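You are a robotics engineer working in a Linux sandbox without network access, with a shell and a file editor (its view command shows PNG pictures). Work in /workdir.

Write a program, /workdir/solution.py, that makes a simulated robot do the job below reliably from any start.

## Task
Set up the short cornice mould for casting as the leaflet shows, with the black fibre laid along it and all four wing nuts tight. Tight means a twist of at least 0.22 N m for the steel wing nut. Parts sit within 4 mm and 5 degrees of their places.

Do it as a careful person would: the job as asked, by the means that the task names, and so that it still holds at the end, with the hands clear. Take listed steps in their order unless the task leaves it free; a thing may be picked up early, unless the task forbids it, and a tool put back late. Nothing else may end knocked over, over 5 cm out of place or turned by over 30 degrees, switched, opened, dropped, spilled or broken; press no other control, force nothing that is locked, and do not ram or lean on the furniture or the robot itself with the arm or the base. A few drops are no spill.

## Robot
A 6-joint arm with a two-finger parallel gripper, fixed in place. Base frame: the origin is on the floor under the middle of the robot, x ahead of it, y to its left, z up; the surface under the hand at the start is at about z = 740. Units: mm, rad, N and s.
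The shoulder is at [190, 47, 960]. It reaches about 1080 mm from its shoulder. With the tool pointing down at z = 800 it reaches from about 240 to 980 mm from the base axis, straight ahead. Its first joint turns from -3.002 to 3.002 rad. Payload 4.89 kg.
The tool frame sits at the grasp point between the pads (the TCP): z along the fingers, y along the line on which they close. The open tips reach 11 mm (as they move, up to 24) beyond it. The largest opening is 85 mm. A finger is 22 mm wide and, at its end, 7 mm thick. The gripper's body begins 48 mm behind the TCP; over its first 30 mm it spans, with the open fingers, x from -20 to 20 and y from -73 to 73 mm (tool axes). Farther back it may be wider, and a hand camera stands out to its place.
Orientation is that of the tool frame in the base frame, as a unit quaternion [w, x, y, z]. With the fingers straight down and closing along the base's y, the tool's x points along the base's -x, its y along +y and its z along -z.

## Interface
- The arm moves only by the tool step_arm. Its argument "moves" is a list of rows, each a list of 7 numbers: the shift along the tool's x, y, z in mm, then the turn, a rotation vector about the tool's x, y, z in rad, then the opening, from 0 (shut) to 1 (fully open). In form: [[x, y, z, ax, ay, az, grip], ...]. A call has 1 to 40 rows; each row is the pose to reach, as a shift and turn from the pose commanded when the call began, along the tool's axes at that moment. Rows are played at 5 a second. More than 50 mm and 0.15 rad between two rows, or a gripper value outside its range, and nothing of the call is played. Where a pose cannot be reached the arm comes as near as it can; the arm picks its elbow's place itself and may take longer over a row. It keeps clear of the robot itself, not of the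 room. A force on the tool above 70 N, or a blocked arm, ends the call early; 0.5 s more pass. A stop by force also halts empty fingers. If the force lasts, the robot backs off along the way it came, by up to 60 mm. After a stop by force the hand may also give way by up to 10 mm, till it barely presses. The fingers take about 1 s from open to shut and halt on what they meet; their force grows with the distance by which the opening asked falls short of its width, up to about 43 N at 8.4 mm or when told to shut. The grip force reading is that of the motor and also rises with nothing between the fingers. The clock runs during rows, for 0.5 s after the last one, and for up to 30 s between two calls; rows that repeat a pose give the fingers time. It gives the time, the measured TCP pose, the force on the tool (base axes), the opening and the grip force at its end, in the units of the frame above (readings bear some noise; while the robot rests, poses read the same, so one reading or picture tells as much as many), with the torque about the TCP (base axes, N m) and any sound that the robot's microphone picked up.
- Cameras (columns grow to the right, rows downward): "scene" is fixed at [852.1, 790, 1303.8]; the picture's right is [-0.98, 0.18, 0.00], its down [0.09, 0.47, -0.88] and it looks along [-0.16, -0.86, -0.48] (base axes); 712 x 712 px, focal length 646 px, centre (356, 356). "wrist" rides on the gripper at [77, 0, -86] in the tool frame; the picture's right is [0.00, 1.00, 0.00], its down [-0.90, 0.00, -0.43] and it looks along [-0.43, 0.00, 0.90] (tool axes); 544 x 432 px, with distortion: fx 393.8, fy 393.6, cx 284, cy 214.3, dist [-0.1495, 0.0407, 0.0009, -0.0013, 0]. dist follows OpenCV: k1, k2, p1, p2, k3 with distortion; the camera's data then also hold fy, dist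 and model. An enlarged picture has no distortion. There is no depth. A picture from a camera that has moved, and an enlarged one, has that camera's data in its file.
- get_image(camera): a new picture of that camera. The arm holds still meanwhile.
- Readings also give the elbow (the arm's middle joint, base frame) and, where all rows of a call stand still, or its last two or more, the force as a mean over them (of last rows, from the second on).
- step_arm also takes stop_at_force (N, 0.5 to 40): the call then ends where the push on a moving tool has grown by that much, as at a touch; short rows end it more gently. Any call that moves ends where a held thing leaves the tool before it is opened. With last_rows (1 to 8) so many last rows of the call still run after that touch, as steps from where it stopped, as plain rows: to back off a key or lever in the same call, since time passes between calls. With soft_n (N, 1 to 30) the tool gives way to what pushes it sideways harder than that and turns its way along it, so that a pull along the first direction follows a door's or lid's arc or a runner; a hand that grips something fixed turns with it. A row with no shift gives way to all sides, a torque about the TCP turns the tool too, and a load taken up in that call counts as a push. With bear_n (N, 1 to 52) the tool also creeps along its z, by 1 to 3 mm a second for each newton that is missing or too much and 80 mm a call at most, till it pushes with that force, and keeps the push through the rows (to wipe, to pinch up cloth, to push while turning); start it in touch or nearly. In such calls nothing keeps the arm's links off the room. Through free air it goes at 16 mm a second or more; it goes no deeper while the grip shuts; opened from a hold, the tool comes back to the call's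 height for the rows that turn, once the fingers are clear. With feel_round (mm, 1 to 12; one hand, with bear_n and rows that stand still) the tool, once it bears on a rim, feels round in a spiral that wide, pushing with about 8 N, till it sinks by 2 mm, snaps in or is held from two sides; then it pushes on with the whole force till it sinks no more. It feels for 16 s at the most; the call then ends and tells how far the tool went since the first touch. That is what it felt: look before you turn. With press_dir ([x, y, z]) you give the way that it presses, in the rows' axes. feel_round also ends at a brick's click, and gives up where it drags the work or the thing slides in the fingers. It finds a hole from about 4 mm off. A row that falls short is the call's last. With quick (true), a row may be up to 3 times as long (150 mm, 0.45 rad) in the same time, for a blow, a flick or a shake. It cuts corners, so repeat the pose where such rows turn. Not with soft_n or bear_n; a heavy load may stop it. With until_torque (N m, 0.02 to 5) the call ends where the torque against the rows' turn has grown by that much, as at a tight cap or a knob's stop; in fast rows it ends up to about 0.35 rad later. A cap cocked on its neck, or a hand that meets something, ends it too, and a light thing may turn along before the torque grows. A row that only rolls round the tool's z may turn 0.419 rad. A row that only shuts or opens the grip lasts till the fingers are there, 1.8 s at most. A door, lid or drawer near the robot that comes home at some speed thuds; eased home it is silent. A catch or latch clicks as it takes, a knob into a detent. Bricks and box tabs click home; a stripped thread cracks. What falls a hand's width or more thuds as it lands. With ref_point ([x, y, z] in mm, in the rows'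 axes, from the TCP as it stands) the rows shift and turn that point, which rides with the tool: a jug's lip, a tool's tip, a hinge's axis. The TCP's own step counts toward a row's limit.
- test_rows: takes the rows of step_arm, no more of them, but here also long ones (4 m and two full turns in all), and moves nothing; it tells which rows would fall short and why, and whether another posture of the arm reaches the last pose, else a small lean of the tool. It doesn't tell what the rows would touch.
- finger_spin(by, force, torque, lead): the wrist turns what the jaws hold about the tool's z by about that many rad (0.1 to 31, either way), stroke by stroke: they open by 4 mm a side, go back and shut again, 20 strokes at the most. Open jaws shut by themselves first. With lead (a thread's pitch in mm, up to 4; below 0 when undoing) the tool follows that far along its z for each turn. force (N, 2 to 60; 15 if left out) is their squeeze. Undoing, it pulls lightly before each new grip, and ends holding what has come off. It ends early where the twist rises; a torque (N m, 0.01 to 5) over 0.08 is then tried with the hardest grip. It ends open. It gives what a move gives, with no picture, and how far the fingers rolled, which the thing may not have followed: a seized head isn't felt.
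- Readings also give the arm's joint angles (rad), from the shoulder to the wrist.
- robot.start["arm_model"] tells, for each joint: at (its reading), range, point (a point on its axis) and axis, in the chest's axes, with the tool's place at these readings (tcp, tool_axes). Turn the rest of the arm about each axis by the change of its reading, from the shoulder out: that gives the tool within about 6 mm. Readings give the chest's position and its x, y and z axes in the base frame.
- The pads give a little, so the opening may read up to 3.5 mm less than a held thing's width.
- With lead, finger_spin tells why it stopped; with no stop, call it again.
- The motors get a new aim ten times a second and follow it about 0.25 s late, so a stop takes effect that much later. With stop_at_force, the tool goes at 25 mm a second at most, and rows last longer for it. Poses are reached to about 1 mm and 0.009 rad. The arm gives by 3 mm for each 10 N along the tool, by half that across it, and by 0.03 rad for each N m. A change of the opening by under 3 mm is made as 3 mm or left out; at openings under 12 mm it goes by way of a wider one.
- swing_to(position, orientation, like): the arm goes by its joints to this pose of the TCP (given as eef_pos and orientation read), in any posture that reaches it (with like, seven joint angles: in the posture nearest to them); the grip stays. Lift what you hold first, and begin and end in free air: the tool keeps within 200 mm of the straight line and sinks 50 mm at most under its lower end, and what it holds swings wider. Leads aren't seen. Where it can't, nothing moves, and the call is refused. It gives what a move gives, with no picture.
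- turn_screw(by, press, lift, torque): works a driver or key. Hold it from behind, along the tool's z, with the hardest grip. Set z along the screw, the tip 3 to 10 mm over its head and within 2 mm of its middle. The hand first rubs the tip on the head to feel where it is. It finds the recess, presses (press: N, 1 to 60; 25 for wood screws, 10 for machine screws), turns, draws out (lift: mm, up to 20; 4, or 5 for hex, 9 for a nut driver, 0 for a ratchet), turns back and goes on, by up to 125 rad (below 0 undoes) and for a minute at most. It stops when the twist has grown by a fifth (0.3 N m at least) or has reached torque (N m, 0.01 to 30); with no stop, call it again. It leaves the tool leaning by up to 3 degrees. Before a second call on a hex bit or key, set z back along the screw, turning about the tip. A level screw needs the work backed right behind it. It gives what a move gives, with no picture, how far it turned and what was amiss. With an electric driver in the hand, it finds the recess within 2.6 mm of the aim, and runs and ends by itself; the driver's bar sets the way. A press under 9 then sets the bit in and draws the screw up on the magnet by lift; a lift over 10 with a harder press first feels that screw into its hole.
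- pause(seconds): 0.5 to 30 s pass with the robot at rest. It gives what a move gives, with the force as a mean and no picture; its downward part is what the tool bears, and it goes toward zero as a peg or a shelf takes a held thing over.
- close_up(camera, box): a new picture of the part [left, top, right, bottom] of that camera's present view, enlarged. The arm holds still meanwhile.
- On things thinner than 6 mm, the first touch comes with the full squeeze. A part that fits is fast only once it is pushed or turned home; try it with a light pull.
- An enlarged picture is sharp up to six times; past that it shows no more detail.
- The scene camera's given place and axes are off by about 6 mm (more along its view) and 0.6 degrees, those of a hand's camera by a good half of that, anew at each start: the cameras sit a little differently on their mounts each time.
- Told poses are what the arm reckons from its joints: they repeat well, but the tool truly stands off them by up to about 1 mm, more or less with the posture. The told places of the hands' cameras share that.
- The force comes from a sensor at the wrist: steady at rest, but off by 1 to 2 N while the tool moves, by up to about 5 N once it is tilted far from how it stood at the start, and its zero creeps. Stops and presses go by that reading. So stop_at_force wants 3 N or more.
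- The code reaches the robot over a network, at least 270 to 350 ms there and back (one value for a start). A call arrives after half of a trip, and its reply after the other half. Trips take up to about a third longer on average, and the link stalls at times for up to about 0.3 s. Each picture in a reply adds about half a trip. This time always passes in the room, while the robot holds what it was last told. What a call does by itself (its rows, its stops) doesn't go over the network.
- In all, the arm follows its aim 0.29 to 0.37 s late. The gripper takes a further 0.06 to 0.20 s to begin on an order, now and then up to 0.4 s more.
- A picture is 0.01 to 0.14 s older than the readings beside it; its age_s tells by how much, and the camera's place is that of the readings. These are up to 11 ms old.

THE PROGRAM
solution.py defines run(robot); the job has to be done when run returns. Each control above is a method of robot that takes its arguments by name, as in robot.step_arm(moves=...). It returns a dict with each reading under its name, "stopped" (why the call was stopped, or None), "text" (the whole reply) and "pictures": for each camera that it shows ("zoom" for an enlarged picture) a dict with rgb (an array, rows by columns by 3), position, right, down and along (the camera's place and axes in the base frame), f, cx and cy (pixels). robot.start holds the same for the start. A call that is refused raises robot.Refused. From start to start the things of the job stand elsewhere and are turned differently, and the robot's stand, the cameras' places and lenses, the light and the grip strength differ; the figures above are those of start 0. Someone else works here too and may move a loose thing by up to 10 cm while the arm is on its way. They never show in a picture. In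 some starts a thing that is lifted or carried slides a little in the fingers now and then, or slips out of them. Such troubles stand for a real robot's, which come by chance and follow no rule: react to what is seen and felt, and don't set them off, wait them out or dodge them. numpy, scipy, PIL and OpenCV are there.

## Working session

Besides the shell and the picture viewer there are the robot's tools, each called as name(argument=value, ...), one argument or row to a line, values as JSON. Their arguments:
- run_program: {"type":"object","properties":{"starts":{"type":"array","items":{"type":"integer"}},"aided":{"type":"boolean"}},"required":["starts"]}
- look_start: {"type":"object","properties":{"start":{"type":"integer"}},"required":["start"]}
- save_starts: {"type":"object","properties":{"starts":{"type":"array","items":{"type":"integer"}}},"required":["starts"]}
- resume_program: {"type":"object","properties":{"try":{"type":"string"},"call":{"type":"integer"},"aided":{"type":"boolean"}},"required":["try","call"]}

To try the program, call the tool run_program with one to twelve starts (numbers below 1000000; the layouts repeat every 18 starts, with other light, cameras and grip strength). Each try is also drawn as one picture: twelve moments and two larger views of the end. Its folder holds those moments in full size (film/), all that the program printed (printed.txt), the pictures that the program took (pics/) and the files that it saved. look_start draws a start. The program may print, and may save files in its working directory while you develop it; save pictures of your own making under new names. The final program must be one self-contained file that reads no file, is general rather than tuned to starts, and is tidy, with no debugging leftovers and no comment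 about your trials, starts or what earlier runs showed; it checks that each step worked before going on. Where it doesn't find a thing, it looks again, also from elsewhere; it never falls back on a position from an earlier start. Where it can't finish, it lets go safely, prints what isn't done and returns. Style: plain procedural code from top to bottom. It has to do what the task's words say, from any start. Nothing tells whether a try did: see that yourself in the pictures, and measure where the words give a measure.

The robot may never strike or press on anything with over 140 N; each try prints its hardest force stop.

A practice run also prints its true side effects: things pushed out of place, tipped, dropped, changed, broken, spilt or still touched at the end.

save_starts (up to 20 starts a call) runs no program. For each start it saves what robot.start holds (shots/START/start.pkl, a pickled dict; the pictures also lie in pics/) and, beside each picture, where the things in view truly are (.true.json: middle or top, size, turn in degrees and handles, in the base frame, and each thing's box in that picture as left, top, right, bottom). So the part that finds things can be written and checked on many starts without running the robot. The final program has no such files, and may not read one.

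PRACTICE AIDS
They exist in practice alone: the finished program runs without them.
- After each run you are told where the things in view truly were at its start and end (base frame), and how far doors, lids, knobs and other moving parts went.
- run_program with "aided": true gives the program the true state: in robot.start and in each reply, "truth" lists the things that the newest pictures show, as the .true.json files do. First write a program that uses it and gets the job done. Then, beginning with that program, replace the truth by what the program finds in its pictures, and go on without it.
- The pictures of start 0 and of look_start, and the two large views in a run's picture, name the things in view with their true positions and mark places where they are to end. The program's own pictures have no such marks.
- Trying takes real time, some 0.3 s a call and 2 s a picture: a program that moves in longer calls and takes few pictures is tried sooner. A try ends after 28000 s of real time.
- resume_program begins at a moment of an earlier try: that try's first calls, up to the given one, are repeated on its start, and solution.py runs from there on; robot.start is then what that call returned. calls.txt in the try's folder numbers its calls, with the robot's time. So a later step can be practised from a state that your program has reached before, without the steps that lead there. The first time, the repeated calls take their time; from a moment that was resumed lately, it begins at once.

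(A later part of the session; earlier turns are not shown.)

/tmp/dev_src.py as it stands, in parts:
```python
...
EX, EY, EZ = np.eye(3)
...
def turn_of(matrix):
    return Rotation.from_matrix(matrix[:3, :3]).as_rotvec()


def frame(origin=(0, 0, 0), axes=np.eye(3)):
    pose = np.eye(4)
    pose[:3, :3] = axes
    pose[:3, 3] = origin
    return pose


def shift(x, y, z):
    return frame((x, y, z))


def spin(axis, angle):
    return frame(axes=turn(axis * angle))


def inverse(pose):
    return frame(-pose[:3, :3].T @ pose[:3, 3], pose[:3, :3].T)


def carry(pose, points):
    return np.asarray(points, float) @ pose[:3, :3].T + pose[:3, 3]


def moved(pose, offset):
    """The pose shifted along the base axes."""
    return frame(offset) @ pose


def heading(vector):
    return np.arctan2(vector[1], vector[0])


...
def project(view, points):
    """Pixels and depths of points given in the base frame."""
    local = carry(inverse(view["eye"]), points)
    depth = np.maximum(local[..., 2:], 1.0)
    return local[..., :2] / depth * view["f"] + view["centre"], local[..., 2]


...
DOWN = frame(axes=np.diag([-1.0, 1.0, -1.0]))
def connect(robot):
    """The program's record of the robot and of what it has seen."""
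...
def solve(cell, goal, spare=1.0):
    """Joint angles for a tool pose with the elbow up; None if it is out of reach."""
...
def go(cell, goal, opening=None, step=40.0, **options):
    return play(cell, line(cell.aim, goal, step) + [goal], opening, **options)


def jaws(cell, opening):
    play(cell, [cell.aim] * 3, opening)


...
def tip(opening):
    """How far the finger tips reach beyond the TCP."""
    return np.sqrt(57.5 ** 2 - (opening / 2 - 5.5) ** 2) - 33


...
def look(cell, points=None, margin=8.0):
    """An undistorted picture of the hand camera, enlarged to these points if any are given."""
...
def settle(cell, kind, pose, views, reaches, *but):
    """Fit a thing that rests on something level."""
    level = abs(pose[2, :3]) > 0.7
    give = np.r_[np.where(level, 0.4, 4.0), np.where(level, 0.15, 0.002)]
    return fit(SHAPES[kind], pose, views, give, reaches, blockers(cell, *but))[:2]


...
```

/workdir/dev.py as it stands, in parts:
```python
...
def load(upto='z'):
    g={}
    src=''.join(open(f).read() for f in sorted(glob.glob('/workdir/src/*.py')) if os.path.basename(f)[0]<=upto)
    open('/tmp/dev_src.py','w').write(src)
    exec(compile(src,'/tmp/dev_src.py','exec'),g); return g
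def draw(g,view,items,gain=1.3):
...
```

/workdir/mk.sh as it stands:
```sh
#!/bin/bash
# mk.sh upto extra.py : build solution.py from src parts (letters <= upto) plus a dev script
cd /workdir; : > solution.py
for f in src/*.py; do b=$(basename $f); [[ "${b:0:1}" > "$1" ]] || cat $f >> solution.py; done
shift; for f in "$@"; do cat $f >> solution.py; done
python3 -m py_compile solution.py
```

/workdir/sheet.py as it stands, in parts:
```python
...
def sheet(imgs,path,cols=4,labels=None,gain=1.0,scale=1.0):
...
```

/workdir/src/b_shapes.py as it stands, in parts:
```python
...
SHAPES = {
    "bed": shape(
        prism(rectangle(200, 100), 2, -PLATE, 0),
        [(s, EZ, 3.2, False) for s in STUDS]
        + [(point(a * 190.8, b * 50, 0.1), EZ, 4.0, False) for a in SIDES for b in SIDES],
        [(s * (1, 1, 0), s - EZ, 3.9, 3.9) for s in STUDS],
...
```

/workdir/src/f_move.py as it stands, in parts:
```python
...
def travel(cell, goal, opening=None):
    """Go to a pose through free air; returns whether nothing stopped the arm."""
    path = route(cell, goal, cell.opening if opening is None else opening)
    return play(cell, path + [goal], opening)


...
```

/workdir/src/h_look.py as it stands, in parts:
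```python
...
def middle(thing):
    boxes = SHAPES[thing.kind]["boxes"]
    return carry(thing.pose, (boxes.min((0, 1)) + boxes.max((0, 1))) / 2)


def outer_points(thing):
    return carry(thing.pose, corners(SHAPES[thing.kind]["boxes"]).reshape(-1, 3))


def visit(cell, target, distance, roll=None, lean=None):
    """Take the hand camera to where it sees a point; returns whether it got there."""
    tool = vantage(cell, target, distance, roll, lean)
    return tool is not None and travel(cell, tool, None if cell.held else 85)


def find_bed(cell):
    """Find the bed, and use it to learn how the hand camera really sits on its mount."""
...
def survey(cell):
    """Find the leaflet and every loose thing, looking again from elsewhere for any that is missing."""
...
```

run_program(
  starts=[0,2],
)

```text
start 0: the program ran to its end; ended at 1105 s after 584 calls; force stops 0; side effects: none; picture: runs/026_start0/film.png
truly, at the start (base frame, mm): green side rule middle [578.0, -10.0, 767.0], turned 46.0 degrees; red end stop middle [740.0, 8.0, 764.0], turned -44.0 degrees; pine lath middle [534.0, -322.0, 750.0], turned -48.0 degrees; blue bridge middle [937.0, -19.0, 755.0], turned -145.0 degrees; green side rule middle [612.0, -62.0, 767.0], turned -136.0 degrees; red end stop middle [773.0, 132.0, 764.0], turned 50.0 degrees; pine lath middle [474.0, -331.0, 750.0], turned -42.0 degrees; blue bridge middle [987.0, 34.0, 755.0], turned -132.0 degrees; fibre wad middle [862.0, 157.0, 749.0], turned 118.0 degrees; fibre wad middle [972.0, 219.0, 749.0], turned 163.0 degrees; fibre wad middle [1112.0, -5.0, 749.0], turned 122.0 degrees; brass pin middle [549.0, -464.0, 763.0], turned 54.0 degrees; brass pin middle [681.0, -515.0, 763.0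], turned -123.0 degrees; brass pin middle [422.0, -153.0, 763.0], turned -71.0 degrees; brass pin middle [746.0, -354.0, 763.0], turned 59.0 degrees; steel wing nut middle [359.0, -333.0, 748.0], turned 60.0 degrees
truly, at the end (base frame, mm): green side rule middle [683.0, -116.0, 785.0], turned 45.0 degrees; red end stop middle [740.0, 8.0, 764.0], turned -44.0 degrees; pine lath middle [534.0, -322.0, 750.0], turned -48.0 degrees; blue bridge middle [937.0, -19.0, 755.0], turned -145.0 degrees; green side rule middle [789.0, -222.0, 785.0], turned -135.0 degrees; red end stop middle [773.0, 132.0, 764.0], turned 50.0 degrees; pine lath middle [474.0, -331.0, 750.0], turned -42.0 degrees; blue bridge middle [987.0, 34.0, 755.0], turned -132.0 degrees; fibre wad middle [862.0, 157.0, 749.0], turned 118.0 degrees; fibre wad middle [972.0, 219.0, 749.0], turned 163.0 degrees; fibre wad middle [434.0, -634.0, 749.0], turned -153.0 degrees; brass pin middle [549.0, -464.0, 763.0], turned 54.0 degrees; brass pin middle [681.0, -515.0, 763.0], turned -123.0 degrees; brass pin middle [422.0, -153.0, 763.0], turned -71.0 degrees; brass pin middle [746.0, -354.0, 763.0], turned 59.0 degrees; steel wing nut middle [712.0, -299.0, 809.0], turned -44.0 degrees

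Not done: near right wing nut, left end stop, right end stop, left fibre wad, middle fibre wad, right fibre wad, far lat

start 2: the program ran to its end; ended at 1361 s after 719 calls; force stops 0; side effects: none; picture: runs/026_start2/film.png
truly, at the start (base frame, mm): green side rule middle [570.0, -85.0, 767.0], turned 49.0 degrees; red end stop middle [854.0, 186.0, 764.0], turned -44.0 degrees; pine lath middle [522.0, -382.0, 750.0], turned -42.0 degrees; blue bridge middle [925.0, -245.0, 755.0], turned 149.0 degrees; green side rule middle [632.0, -138.0, 767.0], turned -133.0 degrees; red end stop middle [814.0, 35.0, 764.0], turned 6.0 degrees; pine lath middle [479.0, -414.0, 750.0], turned -48.0 degrees; blue bridge middle [1079.0, -60.0, 755.0], turned 120.0 degrees; fibre wad middle [890.0, 125.0, 749.0], turned 18.0 degrees; fibre wad middle [1025.0, 91.0, 749.0], turned -157.0 degrees; fibre wad middle [973.0, 4.0, 749.0], turned -8.0 degrees; brass pin middle [299.0, -340.0, 763.0], turned -143.0 degrees; brass pin middle [696.0, -574.0, 763.0], turned 178.0 degrees; brass pin middle [455.0, -447.0, 763.0], turned 19.0 degrees; brass pin middle [474.0, -612.0, 763.0], turned -85.0 degrees; steel wing nut middle [396.0, -428.0, 748.0], turned 169.0 degrees
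truly, at the end (base frame, mm): green side rule middle [683.0, -188.0, 785.0], turned 45.0 degrees; red end stop middle [846.0, -128.0, 782.0], turned -135.0 degrees; pine lath middle [522.0, -382.0, 750.0], turned -42.0 degrees; blue bridge middle [925.0, -245.0, 755.0], turned 149.0 degrees; green side rule middle [789.0, -293.0, 785.0], turned -135.0 degrees; red end stop middle [624.0, -352.0, 782.0], turned 45.0 degrees; pine lath middle [479.0, -414.0, 750.0], turned -48.0 degrees; blue bridge middle [1079.0, -60.0, 755.0], turned 120.0 degrees; fibre wad middle [891.0, 126.0, 749.0], turned 18.0 degrees; fibre wad middle [1025.0, 91.0, 749.0], turned -157.0 degrees; fibre wad middle [974.0, 3.0, 749.0], turned -5.0 degrees; brass pin middle [299.0, -340.0, 763.0], turned -143.0 degrees; brass pin middle [696.0, -574.0, 763.0], turned 178.0 degrees; brass pin middle [455.0, -447.0, 763.0], turned 19.0 degrees; steel wing nut middle [606.0, -264.0, 809.0], turned 144.0 degrees; steel wing nut middle [759.0, -111.0, 809.0], turned 171.0 degrees
    retire None
    retire None
    retire None
    retire None
    retire None
    retire None
    retire None
    retire None
Not done: left fibre wad, middle fibre wad, right fibre wad, far lath, near lath, left bridge, right bridge, far left pi
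```

```bash
cd /workdir
sed -n '/== near_left_wing/,$p' runs/026_start0/log.txt | cut -c1-170 | sed 's/  *\[pic [0-9]* \]//g' | head -110
```

```text
== near_left_wing_nut call 329 t=629 cpu=24
  pick nut cost 1.3 at [491.6 -79.3 -10.7] open 61 lean 0.0 G [ 0.  16.2 14.5] [ 0. -1. -0.]
    presence [('nut', 0.39)]
    refit nut 0.96 [-0.6  0.3  0.4] [0.  4.7 0.1]
    down True [ 0.3 -0.2  0.1] [-0.2 -0.1  0.3]
    shut 40.9 [-0.2 -0.2  0.5]
    in hand nut 0.89 [ 0.1  1.7 -0.4] [10.  -4.2  1.8] w 40.9
    in hand nut 0.9 [0.1 0.6 0.2] [13.4 -4.5  1.9] w 40.9
    depth error -2.103297970262261
    in hand nut 0.94 [0.1 0.4 0.4] [16.  -3.5  1.5] w 40.9
    in hand nut 0.96 [ 0.1  0.4 -0.3] [ 5.6 -2.9  0.9] w 40.9
    set down [-1.3  2.2 -0.5] [-0.9 -1.7  1.1] None
  pick nut cost 1.5 at [ -0. -75.  42.] open 53 lean 0.0 G [ 0.   0.  29.5] [ 0.  0. -1.]
    presence []
    refit nut 0.96 [-1.4  3.3  0.4] [ 0.   0.  44.1]
    down True [0.8 0.1 1. ] [-0.3 -0.3  0.4]
    shut 40.9 [-0.3 -0.2  0.5]
    in hand nut 1.0 [0.  0.9 1.4] [-11.    0.4   0. ] w 40.9
    in hand nut 1.0 [0.  0.1 0.2] [-12.    0.2  -0.1] w 40.9
    depth error -2.0088018519079185
    in hand nut 0.99 [ 0. -0.  0.] [-9.8 -0.4 -0.4] w 40.9
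    in hand nut 0.99 [-0.   0.1  0. ] [3.8 0.2 0.4] w 40.9
    in hand nut 0.99 [-0.  -0.2 -0.2] [-2.6  0.3  0.1] w 40.9
    nut over [ 0.1 -0.2  5.7] j6 -2.803
    lower -4 [ 0.3 -0.3  0.2] [0.1 0.  0.3] [-0. -0.  0.] True
    pressed 0.1869824568354943 [0.2 0.2 2.6]
    turned [ 0.6  0.1 -1.1] [ 0.  -0.1  3. ] [-0.  -0.1  0. ]
    pull -1.1119863463172805 [ 0.7 -0.1 -1.6]
    pull -1.1119863463172805 [ 0.3  0.1 -5.1]
    wings 3.1 j6 -1.9 tips 10.7 [-1.  -0.1 -0.4] [ 0.  -0.1 -0. ]
    stroke 4.7 z 4.0 twist 0.05 [-3.2  0.3  0.1] False
    wings 3.1 j6 -0.34 tips 9.2 [-0.3 -0.7  0.2] [-0.  -0.1  0. ]
    stroke 3.14 z 3.3 twist 0.04 [-0.6 -0.3 -2.7] False
    wings 3.1 j6 -0.34 tips 9.9 [-0.4 -0.2  0.1] [-0.  -0.1  0. ]
    stroke 3.14 z 2.7 twist 0.03 [ 0.2 -0.6 -2.8] False
    wings 3.1 j6 -0.35 tips 10.5 [-0.2 -0.8  0.1] [ 0. -0.  0.]
    stroke 3.15 z 2.1 twist 0.01 [-0.3 -0.3 -2.5] False
    wings 3.1 j6 -0.34 tips 10.6 [-0.3 -0.5 -0.1] [-0.1 -0.1 -0. ]
    stroke 3.13 z 1.5 twist 0.05 [-0.2 -0.2  0.2] False
    wings 3.1 j6 -0.35 tips 10.5 [-0.3 -0.6 -0.1] [-0.  -0.1  0. ]
    stroke 3.15 z 0.8 twist 0.04 [-0.9 -0.3 -2.7] False
    wings 3.1 j6 -0.35 tips 9.8 [-0.3 -0.6 -0.1] [-0.1 -0.   0. ]
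    stroke 3.13 z 0.2 twist -0.14 [-1.1  0.4  1.3] True
    wings 3.1 j6 -0.36 tips 10.8 [-0.3 -0.   0. ] [ 0.  -0.2  0. ]
      tighten 0.32 -0.23 3.5
      tighten 0.38 -0.18 3.5
      tighten 0.42 -0.15 3.5
    stroke 0.21 z 0.2 twist 0.42 [ 1.  -0.4 -0.3] True
    see nut 0.89 [ 0.1 -0.1  0.7] [-0.   0.   7.2]
== near_right_wing_nut call 436 t=842 cpu=25
  pick nut cost 2.0 at [462.1  65.8 -10.5] open 57 lean 0.0 G [-0.  17.8 17.2] [ 0.  -1.  -0.2]
    presence []
    refit nut 0.95 [-0.1  0.3  0.3] [ 0.   2.7 -0. ]
    down True [ 0.5 -0.4 -0.5] [-0.1  0.2 -0.1]
    shut 40.9 [ 0.   0.1 -0.1]
    in hand nut 0.98 [ 0.   1.6 -0.6] [16.4  1.4 -0.9] w 40.9
    in hand nut 0.98 [ 0.   0.4 -0.2] [20.4  1.4 -0.8] w 40.9
    depth error -2.09288537136527
    in hand nut 0.95 [ 0.  0. -0.] [24.4  2.1 -1.3] w 40.9
    in hand nut 0.99 [-0.   0.6 -0.3] [ 9.3  0.2 -0.2] w 40.9
    set down [-0.3  0.   0.7] [-0.4 -1.4  0.6] None
  pick nut cost 1.5 at [ -0. -75.  42.] open 53 lean 0.0 G [ 0.   0.  29.5] [ 0.  0. -1.]
    presence [('nut', 0.23)]
  look again nut
  found nut 0.0 0.49 [-133.2  -97.5  -11.5] up [ 0.  1. -0.]
  found nu
  found nu
  found nu
  found nu
  found nu
  found nu
Not done: near right wing nut, left end stop, right end stop, left fibre wad, middle fibre wad, right fibre wad, far lath, near lath, left bridge, right bridge, far left 
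```

```bash
cd /workdir; sed -n '/== left_end_stop/,$p' runs/026_start2/log.txt | cut -c1-200 | head -48
```

```text
== left_end_stop call 532 t=1022 cpu=25
  pick stop cost 1.6 at [-385.8 -217.8  -17.7] open 32 lean 0.0 G [ 0.   0.  53.5] [ 0.  0. -1.]
      [pic 534 ]    presence []
      [pic 535 ]    refit stop 0.96 [ 0.5  0.2 -0.2] [ 0.  -0.6 -5. ]
    down True [ 0.  -0.6  0.4] [0.1 0.1 0.1]
    shut 12.0 [-0.  -0.1  0.3]
      [pic 544 ]    in hand stop 0.88 [ 0.2 -0.   0.2] [-0.5  1.  -1.4] w 12.0
      [pic 546 ]    in hand stop 0.99 [-0.2 -0.   0.1] [ 1.3 -1.5  2.1] w 12.0
      [pic 548 ]    in hand stop 0.99 [ 0.2 -0.  -0.2] [ 0.5 -2.2 -4.7] w 12.0
    under rule 1.0 [-0.  -0.3 -0. ]
    under rule 1.0 [-0.   0.1 -0. ]
    aligned [-0.1  0.3 49.4] [ 2.3 -3.1  3.5]
    lower 6.0 [-0.2  0.1 41.8] [-0.5  0.3  0.4] [ 0.  -0.1  0. ] True
    STOPPED 551 stopped in row 3: it sank and bears again, or is held from two sides; the commanded pose is now the measured one
    felt [ 1.2 -0.  34.1] [-1.1  0.9  3.8] stopped in row 3: it sank and bears again, or is held from two sides; the commanded pose is now the measured one
    lower 6 [-0.9 -0.6  6.2] [ 0.8 -1.  -0.3] [0. 0. 0.] False
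      [pic 556 ]      [pic 558 ]    inspect left end stop 0.99 [-0.6 -0.1 -0.4] [-0. -0.  0.]
== right_end_stop call 558 t=1070 cpu=26
  pick stop cost 1.6 at [-250.3 -138.9  -17.8] open 32 lean 0.0 G [ 0.   0.  53.5] [ 0.  0. -1.]
      [pic 560 ]    presence []
      [pic 561 ]    refit stop 0.98 [ 0.2 -0.4 -0.4] [-0.   0.2 -0.4]
    down True [-0.3 -0.1  0.4] [-0.3  0.2 -0.2]
    shut 12.0 [-0.2  0.1 -0.4]
      [pic 567 ]    in hand stop 0.97 [ 0.3  0.1 -0.1] [-1.1 -3.7 -1.8] w 12.0
      [pic 569 ]    in hand stop 0.95 [-0.1  0.   0.1] [-0.2  2.   1.8] w 12.0
      [pic 571 ]    in hand stop 0.93 [ 0. -0.  0.] [ 0.8 -0.9 -1.3] w 12.0
    under rule 0.97 [-0.1 -0.1 -0. ]
    under rule 1.0 [0.1 0.  0. ]
    aligned [-0.3 -1.  48.7] [-0.5 -1.2  1.5]
    lower 6.0 [ 0.1 -0.3 40.6] [ 0.5 -0.2 -1. ] [0.1 0.  0. ] True
    STOPPED 576 stopped in row 3: it sank and bears again, or is held from two sides; the commanded pose is now the measured one
    felt [-1.4 -0.1  3.3] [0.6 1.  2.9] stopped in row 3: it sank and bears again, or is held from two sides; the commanded pose is now the measured one
      [pic 580 ]      [pic 582 ]    inspect right end stop 0.99 [-0.1  0.5 -0.2] [-0.1  0.   0.2]
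== left_fibre_wad call 582 t=1119 cpu=26
  pick wad cost 1.2 at [-340.5   -5.2  -17.8] open 58.0 lean 0.0 G [-9.   0.  25.4] [ 0.  0. -1.]
      [pic 584 ]    presence []
      [pic 585 ]    refit wad 0.66 [ 0.7 -0.7  0.1] [-0.  -0.1 51.8]
    down True [ 0.2 -0.2  0.3] [ 0.2 -0.1 -0.4]
    shut 31.2 [0.1 0.  0.9]
    retire None
  look again wad
      [pic 595 ]      [pic 597 ]      [pic 599 ]  found wad 0.88 0.69 [-340.6   -4.5  -17.7] up [-0. -0.  1.]
  pick wad cost 1.3 at [-369.3 -148.1  -18. ] open 58.0 lean 0.0 G [-9.   0.  25.4] [ 0.  0. -1.]
      [pic 601 ]    presence []
      [pic 602 ]    refit wad 0.82 [-5.4 -0.1  7. ] [-16.2 -33.  -12.4]
    down True [ 0.5  0.4 -0.2] [ 0.3  0.  -0.6]
    shut 30.8 [ 0.3 -0.1  0.8]
    retire None
```

```bash
cd /workdir; ls runs/026_start2/pics | sed -n '1,5p;150,175p' | tr '\n' ' '; cat sheet.py; python3 -c "
import json;print(json.dumps([t for t in json.load(open('shots/2/pics/000_scene.true.json'))['things'] if 'wad' in t['name']]))"
```

```text
000_scene.json 000_scene.png 000_wrist.json 000_wrist.png 003_zoom.json 386_zoom.png 388_zoom.json 388_zoom.png 467_zoom.json 467_zoom.png 470_zoom.json 470_zoom.png 471_zoom.json 471_zoom.png 478_zoom.json 478_zoom.png 481_zoom.json 481_zoom.png 483_zoom.json 483_zoom.png 489_zoom.json 489_zoom.png 490_zoom.json 490_zoom.png 496_zoom.json 496_zoom.png 499_zoom.json 499_zoom.png 501_zoom.json 501_zoom.png 503_zoom.json import numpy as np, cv2
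def sheet(imgs,path,cols=4,labels=None,gain=1.0,scale=1.0):
    h=max(i.shape[0] for i in imgs); w=max(i.shape[1] for i in imgs)
    rows=(len(imgs)+cols-1)//cols
    M=np.zeros((rows*h,cols*w,3),np.uint8)
    for k,im in enumerate(imgs):
        im=np.clip(im.astype(float)*gain,0,255).astype(np.uint8).copy()
        if im.ndim==2: im=np.dstack([im]*3)
        if labels is not None: cv2.putText(im,str(labels[k]),(4,16),0,0.55,(255,255,0),1,cv2.LINE_AA)
        M[(k//cols)*h:(k//cols)*h+im.shape[0],(k%cols)*w:(k%cols)*w+im.shape[1]]=im
    if scale!=1: M=cv2.resize(M,None,fx=scale,fy=scale,interpolation=cv2.INTER_AREA)
    cv2.imwrite(path,M[:,:,::-1])
[{"name": "fibre wad", "centre": [890.0, 125.0, 749.0], "size": [74.0, 38.0, 19.0], "yaw": 18.0, "tilt": 0, "foot_top_z": [740.0, 759.0], "box": [295, 499, 345, 545]}, {"name": "fibre wad", "centre": [1025.0, 91.0, 749.0], "size": [74.0, 38.0, 19.0], "yaw": -157.0, "tilt": 0, "foot_top_z": [740.0, 759.0], "box": [165, 532, 222, 587]}, {"name": "fibre wad", "centre": [973.0, 4.0, 749.0], "size": [74.0, 38.0, 19.0], "yaw": -8.0, "tilt": 0, "foot_top_z": [740.0, 759.0], "box": [174, 477, 237, 511]}]
```

```bash
cd /workdir; cat > v1.py <<'E'
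import sys,cv2
from sheet import sheet
run=sys.argv[1]; ids=sys.argv[2].split(','); cols=int(sys.argv[3]) if len(sys.argv)>3 else 3
sheet([cv2.imread(f'runs/{run}/pics/{int(i):03d}_zoom.png')[:,:,::-1] for i in ids],'/tmp/v.png',cols,ids,float(sys.argv[4]) if len(sys.argv)>4 else 1.6,float(sys.argv[5]) if len(sys.argv)>5 else 0.8)
E
python3 v1.py 026_start2 585,602,595,582,580,601 3 2.0
```

```text
[ WARN:0@0.009] global loadsave.cpp:275 findDecoder imread_('runs/026_start2/pics/585_zoom.png'): can't open/read file: check file path/integrity
Traceback (most recent call last):
  File "/workdir/v1.py", line 4, in <module>
    sheet([cv2.imread(f'runs/{run}/pics/{int(i):03d}_zoom.png')[:,:,::-1] for i in ids],'/tmp/v.png',cols,ids,float(sys.argv[4]) if len(sys.argv)>4 else 1.6,float(sys.argv[5]) if len(sys.argv)>5 else 0.8)
           ~~~~~~~~~~~~~~~~~~~~~~~~~~~~~~~~~~~~~~~~~~~~~~~~~~~~^^^^^^^^^^
TypeError: 'NoneType' object is not subscriptable
```

```bash
cd /workdir; ls runs/026_start2/pics | grep zoom.png | sed 's/_zoom.png//' | tr '\n' ' '; echo; sed -n '578,604p' runs/026_start2/calls.txt | tr '\n' ';'; grep -c close_up runs/026_start2/calls.txt; wc -l runs/026_start2/calls.txt
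```

```text
003 005 006 009 010 012 013 016 017 019 020 023 024 027 028 030 031 034 037 039 042 044 047 049 052 054 057 060 067 070 072 077 080 082 092 094 096 101 103 106 107 111 115 117 125 126 130 134 136 138 233 236 237 244 247 250 256 257 264 267 269 271 353 355 356 362 365 367 374 375 381 384 386 388 467 470 471 478 481 483 489 490 496 499 501 503 586 588 589 599 601 603 611 613 615 616 622 624 626 636 638 640 641 651 653 655 657 658 668 670 672 674 675 686 688 690 692 693 704 706 708 710 711 721 723 725 727 728 738 740 742 744 745 756 758 760 762 763 774 776 778 
578 1114.8 s step_arm;579 1116.9 s step_arm;580 1117.3 s close_up;581 1119.2 s step_arm;582 1119.6 s close_up;583 1124.0 s step_arm;584 1124.4 s close_up;585 1125.0 s close_up;586 1127.0 s step_arm;587 1128.6 s step_arm;588 1130.2 s step_arm;589 1132.1 s step_arm;590 1134.1 s step_arm;591 1136.1 s step_arm;592 1137.4 s step_arm;593 1139.2 s step_arm;594 1144.0 s step_arm;595 1144.3 s close_up;596 1146.9 s step_arm;597 1147.3 s close_up;598 1149.8 s step_arm;599 1150.2 s close_up;600 1154.9 s step_arm;601 1155.3 s close_up;602 1155.8 s close_up;603 1157.8 s step_arm;604 1159.4 s step_arm;141
719 runs/026_start2/calls.txt
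```

```bash
cd /workdir; cat > v1.py <<'E'
import sys,cv2,glob
from sheet import sheet
def picfile(run,call):
    calls=[int(l.split()[0]) for l in open(f'runs/{run}/calls.txt') if 'close_up' in l]
    files=sorted(glob.glob(f'runs/{run}/pics/*_zoom.png'),key=lambda f:int(f.split('/')[-1].split('_')[0]))
    return files[calls.index(int(call))-len(calls)]
if __name__=='__main__':
    run=sys.argv[1]; ids=sys.argv[2].split(','); cols=int(sys.argv[3]) if len(sys.argv)>3 else 3
    sheet([cv2.imread(picfile(run,i))[:,:,::-1] for i in ids],'/tmp/v.png',cols,ids,float(sys.argv[4]) if len(sys.argv)>4 else 1.6,float(sys.argv[5]) if len(sys.argv)>5 else 0.8)
E
python3 v1.py 026_start2 585,602,595,582,580,601 3 2.0
```

```text
(no output)
```

View /tmp/v.png

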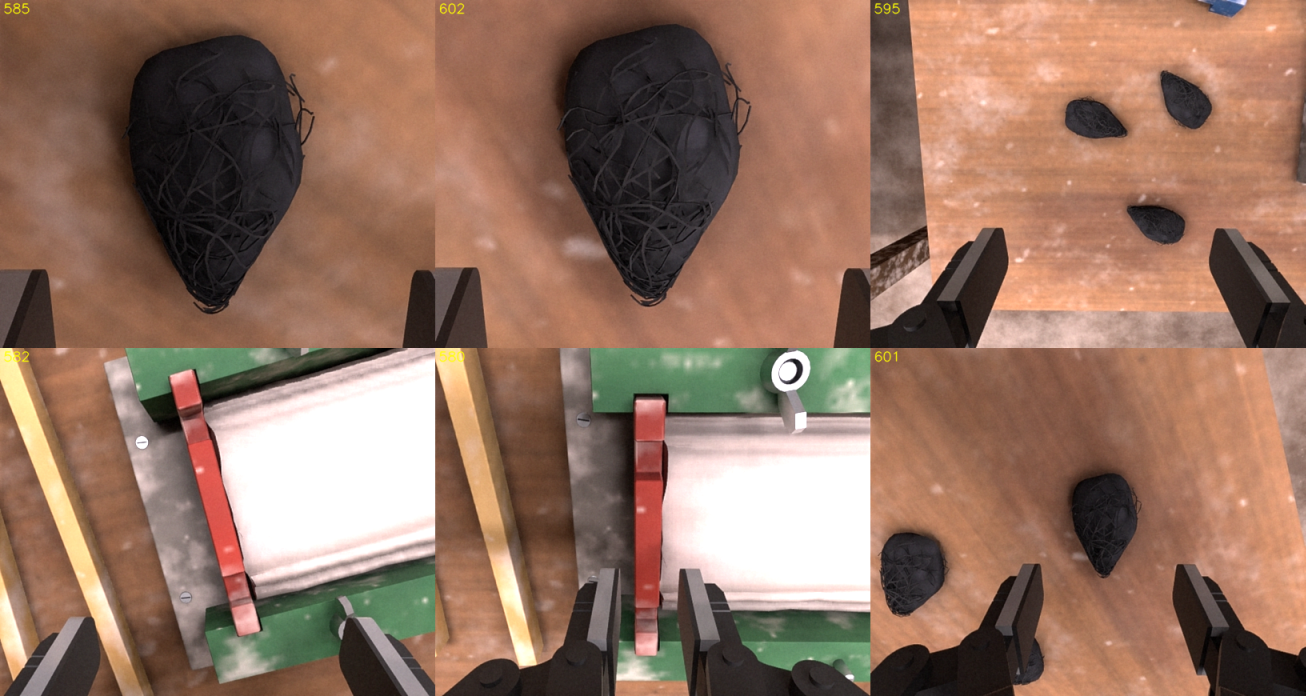

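```bash
cd /workdir; cat > x20.py <<'E'

import pickle,sys
np.set_printoptions(suppress=True, precision=1, linewidth=250)
def run(robot):
    out=sys.stdout; sys.stdout=open('log.txt','w',buffering=1)
    cell=connect(robot); find_bed(cell); survey(cell)
    wads=[t for t in cell.things if t.kind=='wad']
    V=[]
    for w in sorted(wads,key=lambda t:np.linalg.norm(t.pose[:2,3]))[:2]:
        for lean in (0.3,-0.1,-0.4):
            for roll in np.linspace(-2.7,2.7,7)[::1 if lean!=-0.1 else -1]:
                if visit(cell,middle(w),230,roll,lean):
                    v=look(cell,outer_points(w),10); v.pop('soft'); V.append((w.pose,v))
    pickle.dump((V,cell.bed.pose),open('wad.pkl','wb'))
    sys.stdout=out
    def tr():
        r=robot.close_up(camera='wrist',box=[0,0,544,432])
        return [(t['centre'],t['yaw'],t['tilt']) for t in r['truth'] if 'wad' in t['name']]
    for w,dy,dx,low in zip(wads,(0.2,-0.2,0.1),(-9,0,-15),(2.5,2.5,5)):
        tool=w.pose@shift(dx,0,low+tip(34))@spin(EZ,dy)@DOWN
        if solve(cell,tool) is None: tool=tool@spin(EZ,np.pi)
        travel(cell,moved(tool,80*EZ),70); print('before',tr(),'tool yaw',np.degrees(heading(-tool[:3,0])),tool[:3,3])
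        go(cell,tool,stop_at_force=5)
        for o in (46,42,39,36,33,30,26,20,0):
            jaws(cell,o); r=robot.pause(seconds=0.5); print('  ',o,cell.width,r['gripper_force'],end=';')
        print(); jaws(cell,70); go(cell,moved(tool,80*EZ)); print('after',tr())
E
./mk.sh k x20.py
```

```text
(no output)
```

run_program(
  starts=[2],
  aided=true,
)

```text
start 2: the program crashed; ended at 301 s after 178 calls; force stops 0; side effects: none; picture: runs/027_start2/film.png
truly, at the start (base frame, mm): green side rule middle [570.0, -85.0, 767.0], turned 49.0 degrees; red end stop middle [854.0, 186.0, 764.0], turned -44.0 degrees; pine lath middle [522.0, -382.0, 750.0], turned -42.0 degrees; blue bridge middle [925.0, -245.0, 755.0], turned 149.0 degrees; green side rule middle [632.0, -138.0, 767.0], turned -133.0 degrees; red end stop middle [814.0, 35.0, 764.0], turned 6.0 degrees; pine lath middle [479.0, -414.0, 750.0], turned -48.0 degrees; blue bridge middle [1079.0, -60.0, 755.0], turned 120.0 degrees; fibre wad middle [890.0, 125.0, 749.0], turned 18.0 degrees; fibre wad middle [1025.0, 91.0, 749.0], turned -157.0 degrees; fibre wad middle [973.0, 4.0, 749.0], turned -8.0 degrees; brass pin middle [299.0, -340.0, 763.0], turned -143.0 degrees; brass pin middle [696.0, -574.0, 763.0], turned 178.0 degrees; brass pin middle [455.0, -447.0, 763.0], turned 19.0 degrees; brass pin middle [474.0, -612.0, 763.0], turned -85.0 degrees; steel wing nut middle [396.0, -428.0, 748.0], turned 169.0 degrees
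truly, at the end (base frame, mm): green side rule middle [570.0, -85.0, 767.0], turned 49.0 degrees; red end stop middle [854.0, 186.0, 764.0], turned -44.0 degrees; pine lath middle [522.0, -382.0, 750.0], turned -42.0 degrees; blue bridge middle [925.0, -245.0, 755.0], turned 149.0 degrees; green side rule middle [632.0, -138.0, 767.0], turned -133.0 degrees; red end stop middle [814.0, 35.0, 764.0], turned 6.0 degrees; pine lath middle [479.0, -414.0, 750.0], turned -48.0 degrees; blue bridge middle [1079.0, -60.0, 755.0], turned 120.0 degrees; fibre wad middle [890.0, 125.0, 749.0], turned 19.0 degrees; fibre wad middle [1025.0, 91.0, 749.0], turned -157.0 degrees; fibre wad middle [973.0, 5.0, 749.0], turned -8.0 degrees; brass pin middle [299.0, -340.0, 763.0], turned -143.0 degrees; brass pin middle [455.0, -447.0, 763.0], turned 19.0 degrees; brass pin middle [474.0, -612.0, 763.0], turned -85.0 degrees; steel wing nut middle [396.0, -428.0, 748.0], turned 169.0 degrees; steel wing nut middle [320.0, -396.0, 748.0], turned -170.0 degrees
before [([890.0, 125.0, 749.0], 18.0, 0), ([1025.0, 91.0, 749.0], -157.0, 0), ([973.0, 4.0, 749.0], -8.0, 0)] tool yaw 29.243266654924376 [883.4 123.5 765.9]
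   46 46.4 0.0;   42 42.0 0.0;   39 39.6 0.9;   36 37.2 3.3;   33 36.0 5.7;   30 34.4 10.0;   26 33.5 12.9;   20 33.2 19.4;   0 33.2 19.5;
after [([890.0, 125.0, 749.0], 19.0, 0), ([1025.0, 91.0, 749.0], -157.0, 0), ([973.0, 4.0, 749.0], -8.0, 0)]
before [([890.0, 125.0, 749.0], 19.0, 0), ([1025.0, 91.0, 749.0], -157.0, 0), ([973.0, 4.0, 749.0], -8.0, 0)] tool yaw -20.13109455756598 [972.7   4.1 766. ]
   46 46.0 0.0;   42 42.0 0.1;   39 39.2 0.4;   36 37.6 2.4;   33 35.6 6.1;   30 34.8 8.5;   26 33.5 14.9;   20 33.2 19.6;   0 33.2 19.9;
after [([890.0, 125.0, 749.0], 19.0, 0), ([1025.0, 91.0, 749.0], -157.0, 0), ([973.0, 5.0, 749.0], -8.0, 0)]
Traceback (most recent call last):
  File "solution.py", line 1800, in run
    travel(cell,moved(tool,80*EZ),70); print('before',tr(),'tool yaw',np.degrees(heading(-tool[:3,0])),tool[:3,3])
    ~~~~~~^^^^^^^^^^^^^^^^^^^^^^^^^^^
  File "solution.py", line 892, in travel
    path = route(cell, goal, cell.opening if opening is None else opening)
  File "solution.py", line 877, in route
    stops = [first, raised(cell.aim, first, low + rise), raised(goal, last, low + rise), last]
                                                         ~~~~~~^^^^^^^^^^^^^^^^^^^^^^^^
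  File "solution.py", line 871, in raised
    return joints - np.array([0, 0.35, -0.3, -0.05, 0, 0]) * max(0, height - tool[2, 3]) / 200
           ~~~~~~~^~~~~~~~~~~~~~~~~~~~~~~~~~~~~~~~~~~~~~~~~~~~~~~~~~~~~~~~~~~~~~~~~~~~~~~~~~~~
TypeError: unsupported operand type(s) for -: 'NoneType' and 'float'
```

```bash
cd /workdir
cat > t11.py <<'E'
from dev import *
g=load('k'); globals().update({k:v for k,v in g.items() if not k.startswith('__')})
np.set_printoptions(suppress=True, precision=1, linewidth=250)
V,bed=pickle.load(open('runs/027_start2/wad.pkl','rb'))
print(len(V), bed[:3,3])
table=bed[2,3]-18
T={0:frame((890,125,table))@spin(EZ,np.radians(18)),1:frame((973,4,table))@spin(EZ,np.radians(-8))}
ims=[];HS=[]
for pose,v in V:
    k=int(pose[0,3]>930); v['soft']=cv2.GaussianBlur(v['rgb'].astype(np.float32),(0,0),0.8)
    s=v['soft']; m=((s[...,0]<1.22*s[...,2]+1)&(s.sum(2)<np.median(s.sum(2))*1.0+40)).astype(np.uint8)
    m=cv2.morphologyEx(m,cv2.MORPH_CLOSE,np.ones((5,5)))
    sc=v['f']/np.linalg.norm(v['eye'][:3,3]-pose[:3,3]); r=int(sc*1.6)*2+1
    m=cv2.morphologyEx(m,cv2.MORPH_OPEN,cv2.getStructuringElement(cv2.MORPH_ELLIPSE,(r,r)))
    n,lab=cv2.connectedComponents(m); u,_=project(v,carry(T[k],(0,0,9))); m=lab==lab[int(u[1]),int(u[0])]
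    v['mask']=m; v['k']=k
    im=np.clip(v['rgb']*2.,0,255).astype(np.uint8); c,_=cv2.findContours(m.astype(np.uint8),0,1); cv2.drawContours(im,c,-1,(0,255,0),1); ims.append(im)
pickle.dump((V,T),open('/tmp/wadm.pkl','wb'))
sheet(ims[::2],'/tmp/v.png',6,None,1,0.42)
E
python3 t11.py
```

```text
42 [ 735.6 -240.   758. ]
```

View /tmp/v.png

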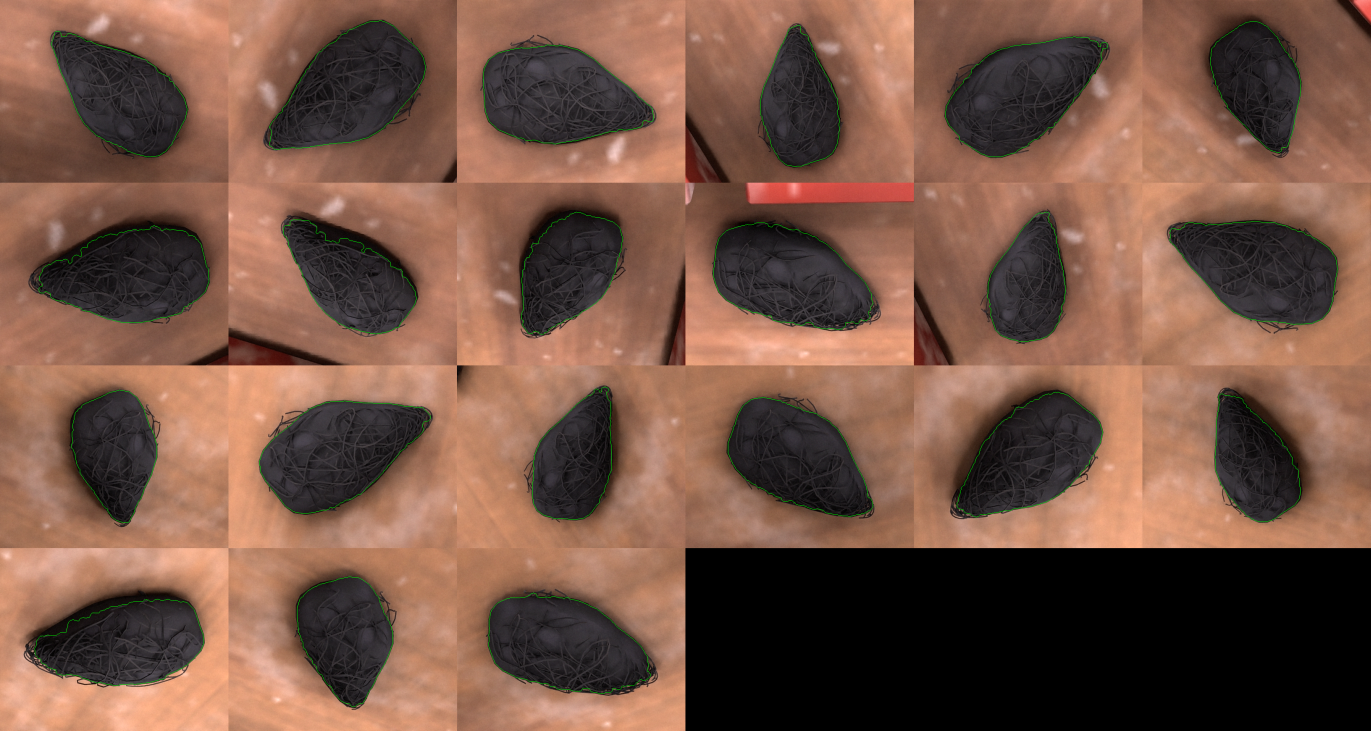

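```bash
cd /workdir; cat > t12.py <<'E'
from dev import *
from scipy.optimize import least_squares
g=load('k'); globals().update({k:v for k,v in g.items() if not k.startswith('__')})
np.set_printoptions(suppress=True, precision=1, linewidth=250)
V,T=pickle.load(open('/tmp/wadm.pkl','rb'))
th=np.arange(48)*np.pi/24; D=np.c_[np.cos(th),np.sin(th)]
O=[]
for pose,v in V:
    s=v['soft']; sc=v['f']/np.linalg.norm(v['eye'][:3,3]-pose[:3,3])
    near=cv2.dilate(v['mask'].astype(np.uint8),np.ones((int(sc*10),)*2))>0
    m=(v['mask']|(near&(s[...,0]<np.median(s[v['mask']][:,0])*0.95))).astype(np.uint8)
    m=cv2.morphologyEx(m,cv2.MORPH_CLOSE,np.ones((5,5))); r=int(sc*1.6)*2+1
    m=cv2.morphologyEx(m,cv2.MORPH_OPEN,cv2.getStructuringElement(cv2.MORPH_ELLIPSE,(r,r)))
    n,lab=cv2.connectedComponents(m); u,_=project(v,carry(T[v['k']],(0,0,9))); m=lab==lab[int(u[1]),int(u[0])]
    P=np.argwhere(m)[:,::-1]; O.append((v,(P@D.T).max(0),sc))
A=np.arange(12)*np.pi/6
def body(S): return np.array([(x+sk*np.cos(a),y+w*np.cos(a),z+h*np.sin(a)) for x,sk,y,w,z,h in S for a in A])
S0=np.array([(-36,0,0,8,9,4),(-31,0,0,15,9,7),(-20,0,0,19.5,9,9),(-5,0,0,20,9,9.5),(10,0,0,16,9,8),(25,0,0,8,9,5),(36,0,0,2,9,2)],float)
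def res(p):
    S=p[:-3].reshape(-1,6); B=body(S); out=[]
    for v,h,sc in O:
        d=p[-3:]*(1 if v['k'] else -1)
        u,_=project(v,carry(T[v['k']]@shift(d[0],d[1],0)@spin(EZ,d[2]/50),B)); out.append(((u@D.T).max(0)-h)/sc)
    return np.r_[np.concatenate(out),0.15*(S-S0).ravel(),p[-3:]]
r=least_squares(res,np.r_[S0.ravel(),0,0,0],loss='soft_l1',f_scale=0.4,max_nfev=60)
S=r.x[:-3].reshape(-1,6); print(S, r.x[-3:], np.percentile(abs(r.fun[:-45]),[50,80,95]))
print([tuple(float(x) for x in row) for row in S.round(1)])
SHAPES['wad']['body']=body(S.round(1))
cell=SimpleNamespace(things=[])
E=[];ims=[]
for pose,v in V:
    p,sh=settle(cell,'wad',T[v['k']]@shift(1.5,-1.5,0)@spin(EZ,0.06),[v],(4,2,1)); e=inverse(T[v['k']])@p
    E.append((*e[:3,3],np.degrees(turn_of(e)[2]),10*sh)); ims.append(draw(g,v,[('wad',p)],2))
E=np.array(E); print(E.mean(0),E.std(0),abs(E).max(0),E.min(0))
sheet(ims[::3],'/tmp/v.png',5,None,1,0.5)
E
python3 t12.py
```

```text
[[-36.7  -1.1  -0.4   7.4   5.1   2.7]
 [-32.6  -1.   -1.8  14.8   5.4   7.2]
 [-22.    3.8  -0.   19.9   5.6  15.5]
 [ -7.6   5.1   0.1  22.2   5.6  14.9]
 [  6.8   3.8  -0.7  18.9   5.   16. ]
 [ 27.1   2.9  -1.5   6.8  11.4   7.1]
 [ 36.6   0.9  -0.2   3.8   5.5   2. ]] [-0.  -0.1  0.2] [0.3 0.6 1.5]
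[(-36.7, -1.1, -0.4, 7.4, 5.1, 2.7), (-32.6, -1.0, -1.8, 14.8, 5.4, 7.2), (-22.0, 3.8, -0.0, 19.9, 5.6, 15.5), (-7.6, 5.1, 0.1, 22.2, 5.6, 14.9), (6.8, 3.8, -0.7, 18.9, 5.0, 16.0), (27.1, 2.9, -1.5, 6.8, 11.4, 7.1), (36.6, 0.9, -0.2, 3.8, 5.5, 2.0)]
[-0.1  0.   0.2  0.1  8.9] [0.3 0.4 0.1 0.8 0.5] [0.8 1.4 0.4 1.8 9.7] [-0.8 -1.4 -0.1 -1.8  7.8]
```

```bash
cd /workdir; sed -i 's/z+h\*np.sin(a)) for x,sk/max(0.5,z+h*np.sin(a))) for x,sk/' t12.py; python3 t12.py
```

```text
[[-36.7  -1.1  -0.5   7.5   5.1   2.8]
 [-32.5  -0.9  -1.8  15.    5.4   7.6]
 [-21.6   3.7  -0.1  20.1   3.5  19.7]
 [ -7.6   4.8   0.1  22.2   4.2  17.8]
 [  6.5   3.3  -0.6  19.1   3.2  19.7]
 [ 27.2   2.6  -1.3   6.8  11.3   7.2]
 [ 36.6   0.9  -0.2   3.8   5.5   2.1]] [-0.  -0.1  0.2] [0.3 0.6 1.5]
[(-36.7, -1.1, -0.5, 7.5, 5.1, 2.8), (-32.5, -0.9, -1.8, 15.0, 5.4, 7.6), (-21.6, 3.7, -0.1, 20.1, 3.5, 19.7), (-7.6, 4.8, 0.1, 22.2, 4.2, 17.8), (6.5, 3.3, -0.6, 19.1, 3.2, 19.7), (27.2, 2.6, -1.3, 6.8, 11.3, 7.2), (36.6, 0.9, -0.2, 3.8, 5.5, 2.1)]
[-0.   0.1  0.2  0.2  8.8] [0.3 0.4 0.1 0.8 0.5] [0.7 1.2 0.5 1.9 9.5] [-0.7 -1.2 -0.1 -1.7  7.1]
```

View /tmp/v.png

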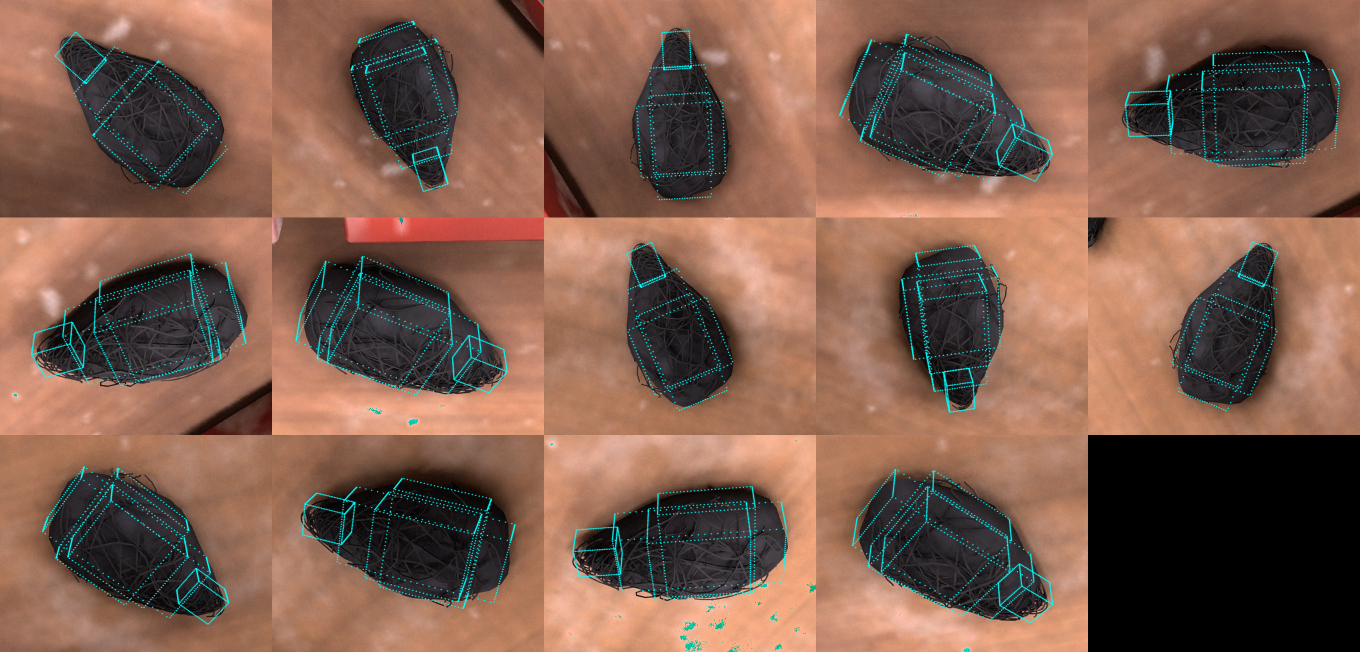

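```bash
cd /workdir; sed -i 's/max(0.5,z+h\*np.sin(a))/min(19.5,max(0.5,z+h*np.sin(a)))/' t12.py; python3 t12.py | tail -3
```

```text
 [ 36.5   0.9  -0.2   3.9   5.5   2.1]] [-0.  -0.1  0.2] [0.3 0.6 1.5]
[(-36.7, -1.1, -0.5, 7.5, 5.1, 2.8), (-32.4, -0.9, -1.8, 15.0, 5.4, 7.6), (-21.7, 3.5, -0.1, 20.1, 3.4, 20.1), (-7.5, 4.7, 0.1, 22.2, 4.3, 17.7), (6.2, 3.3, -0.6, 19.2, 3.3, 19.4), (26.6, 4.1, -1.9, 7.3, 10.4, 8.3), (36.5, 0.9, -0.2, 3.9, 5.5, 2.1)]
[-0.   0.1  0.2  0.3  8.7] [0.3 0.4 0.1 0.8 0.6] [0.7 1.1 0.5 1.6 9.5] [-0.7 -1.1 -0.1 -1.2  7.2]
```

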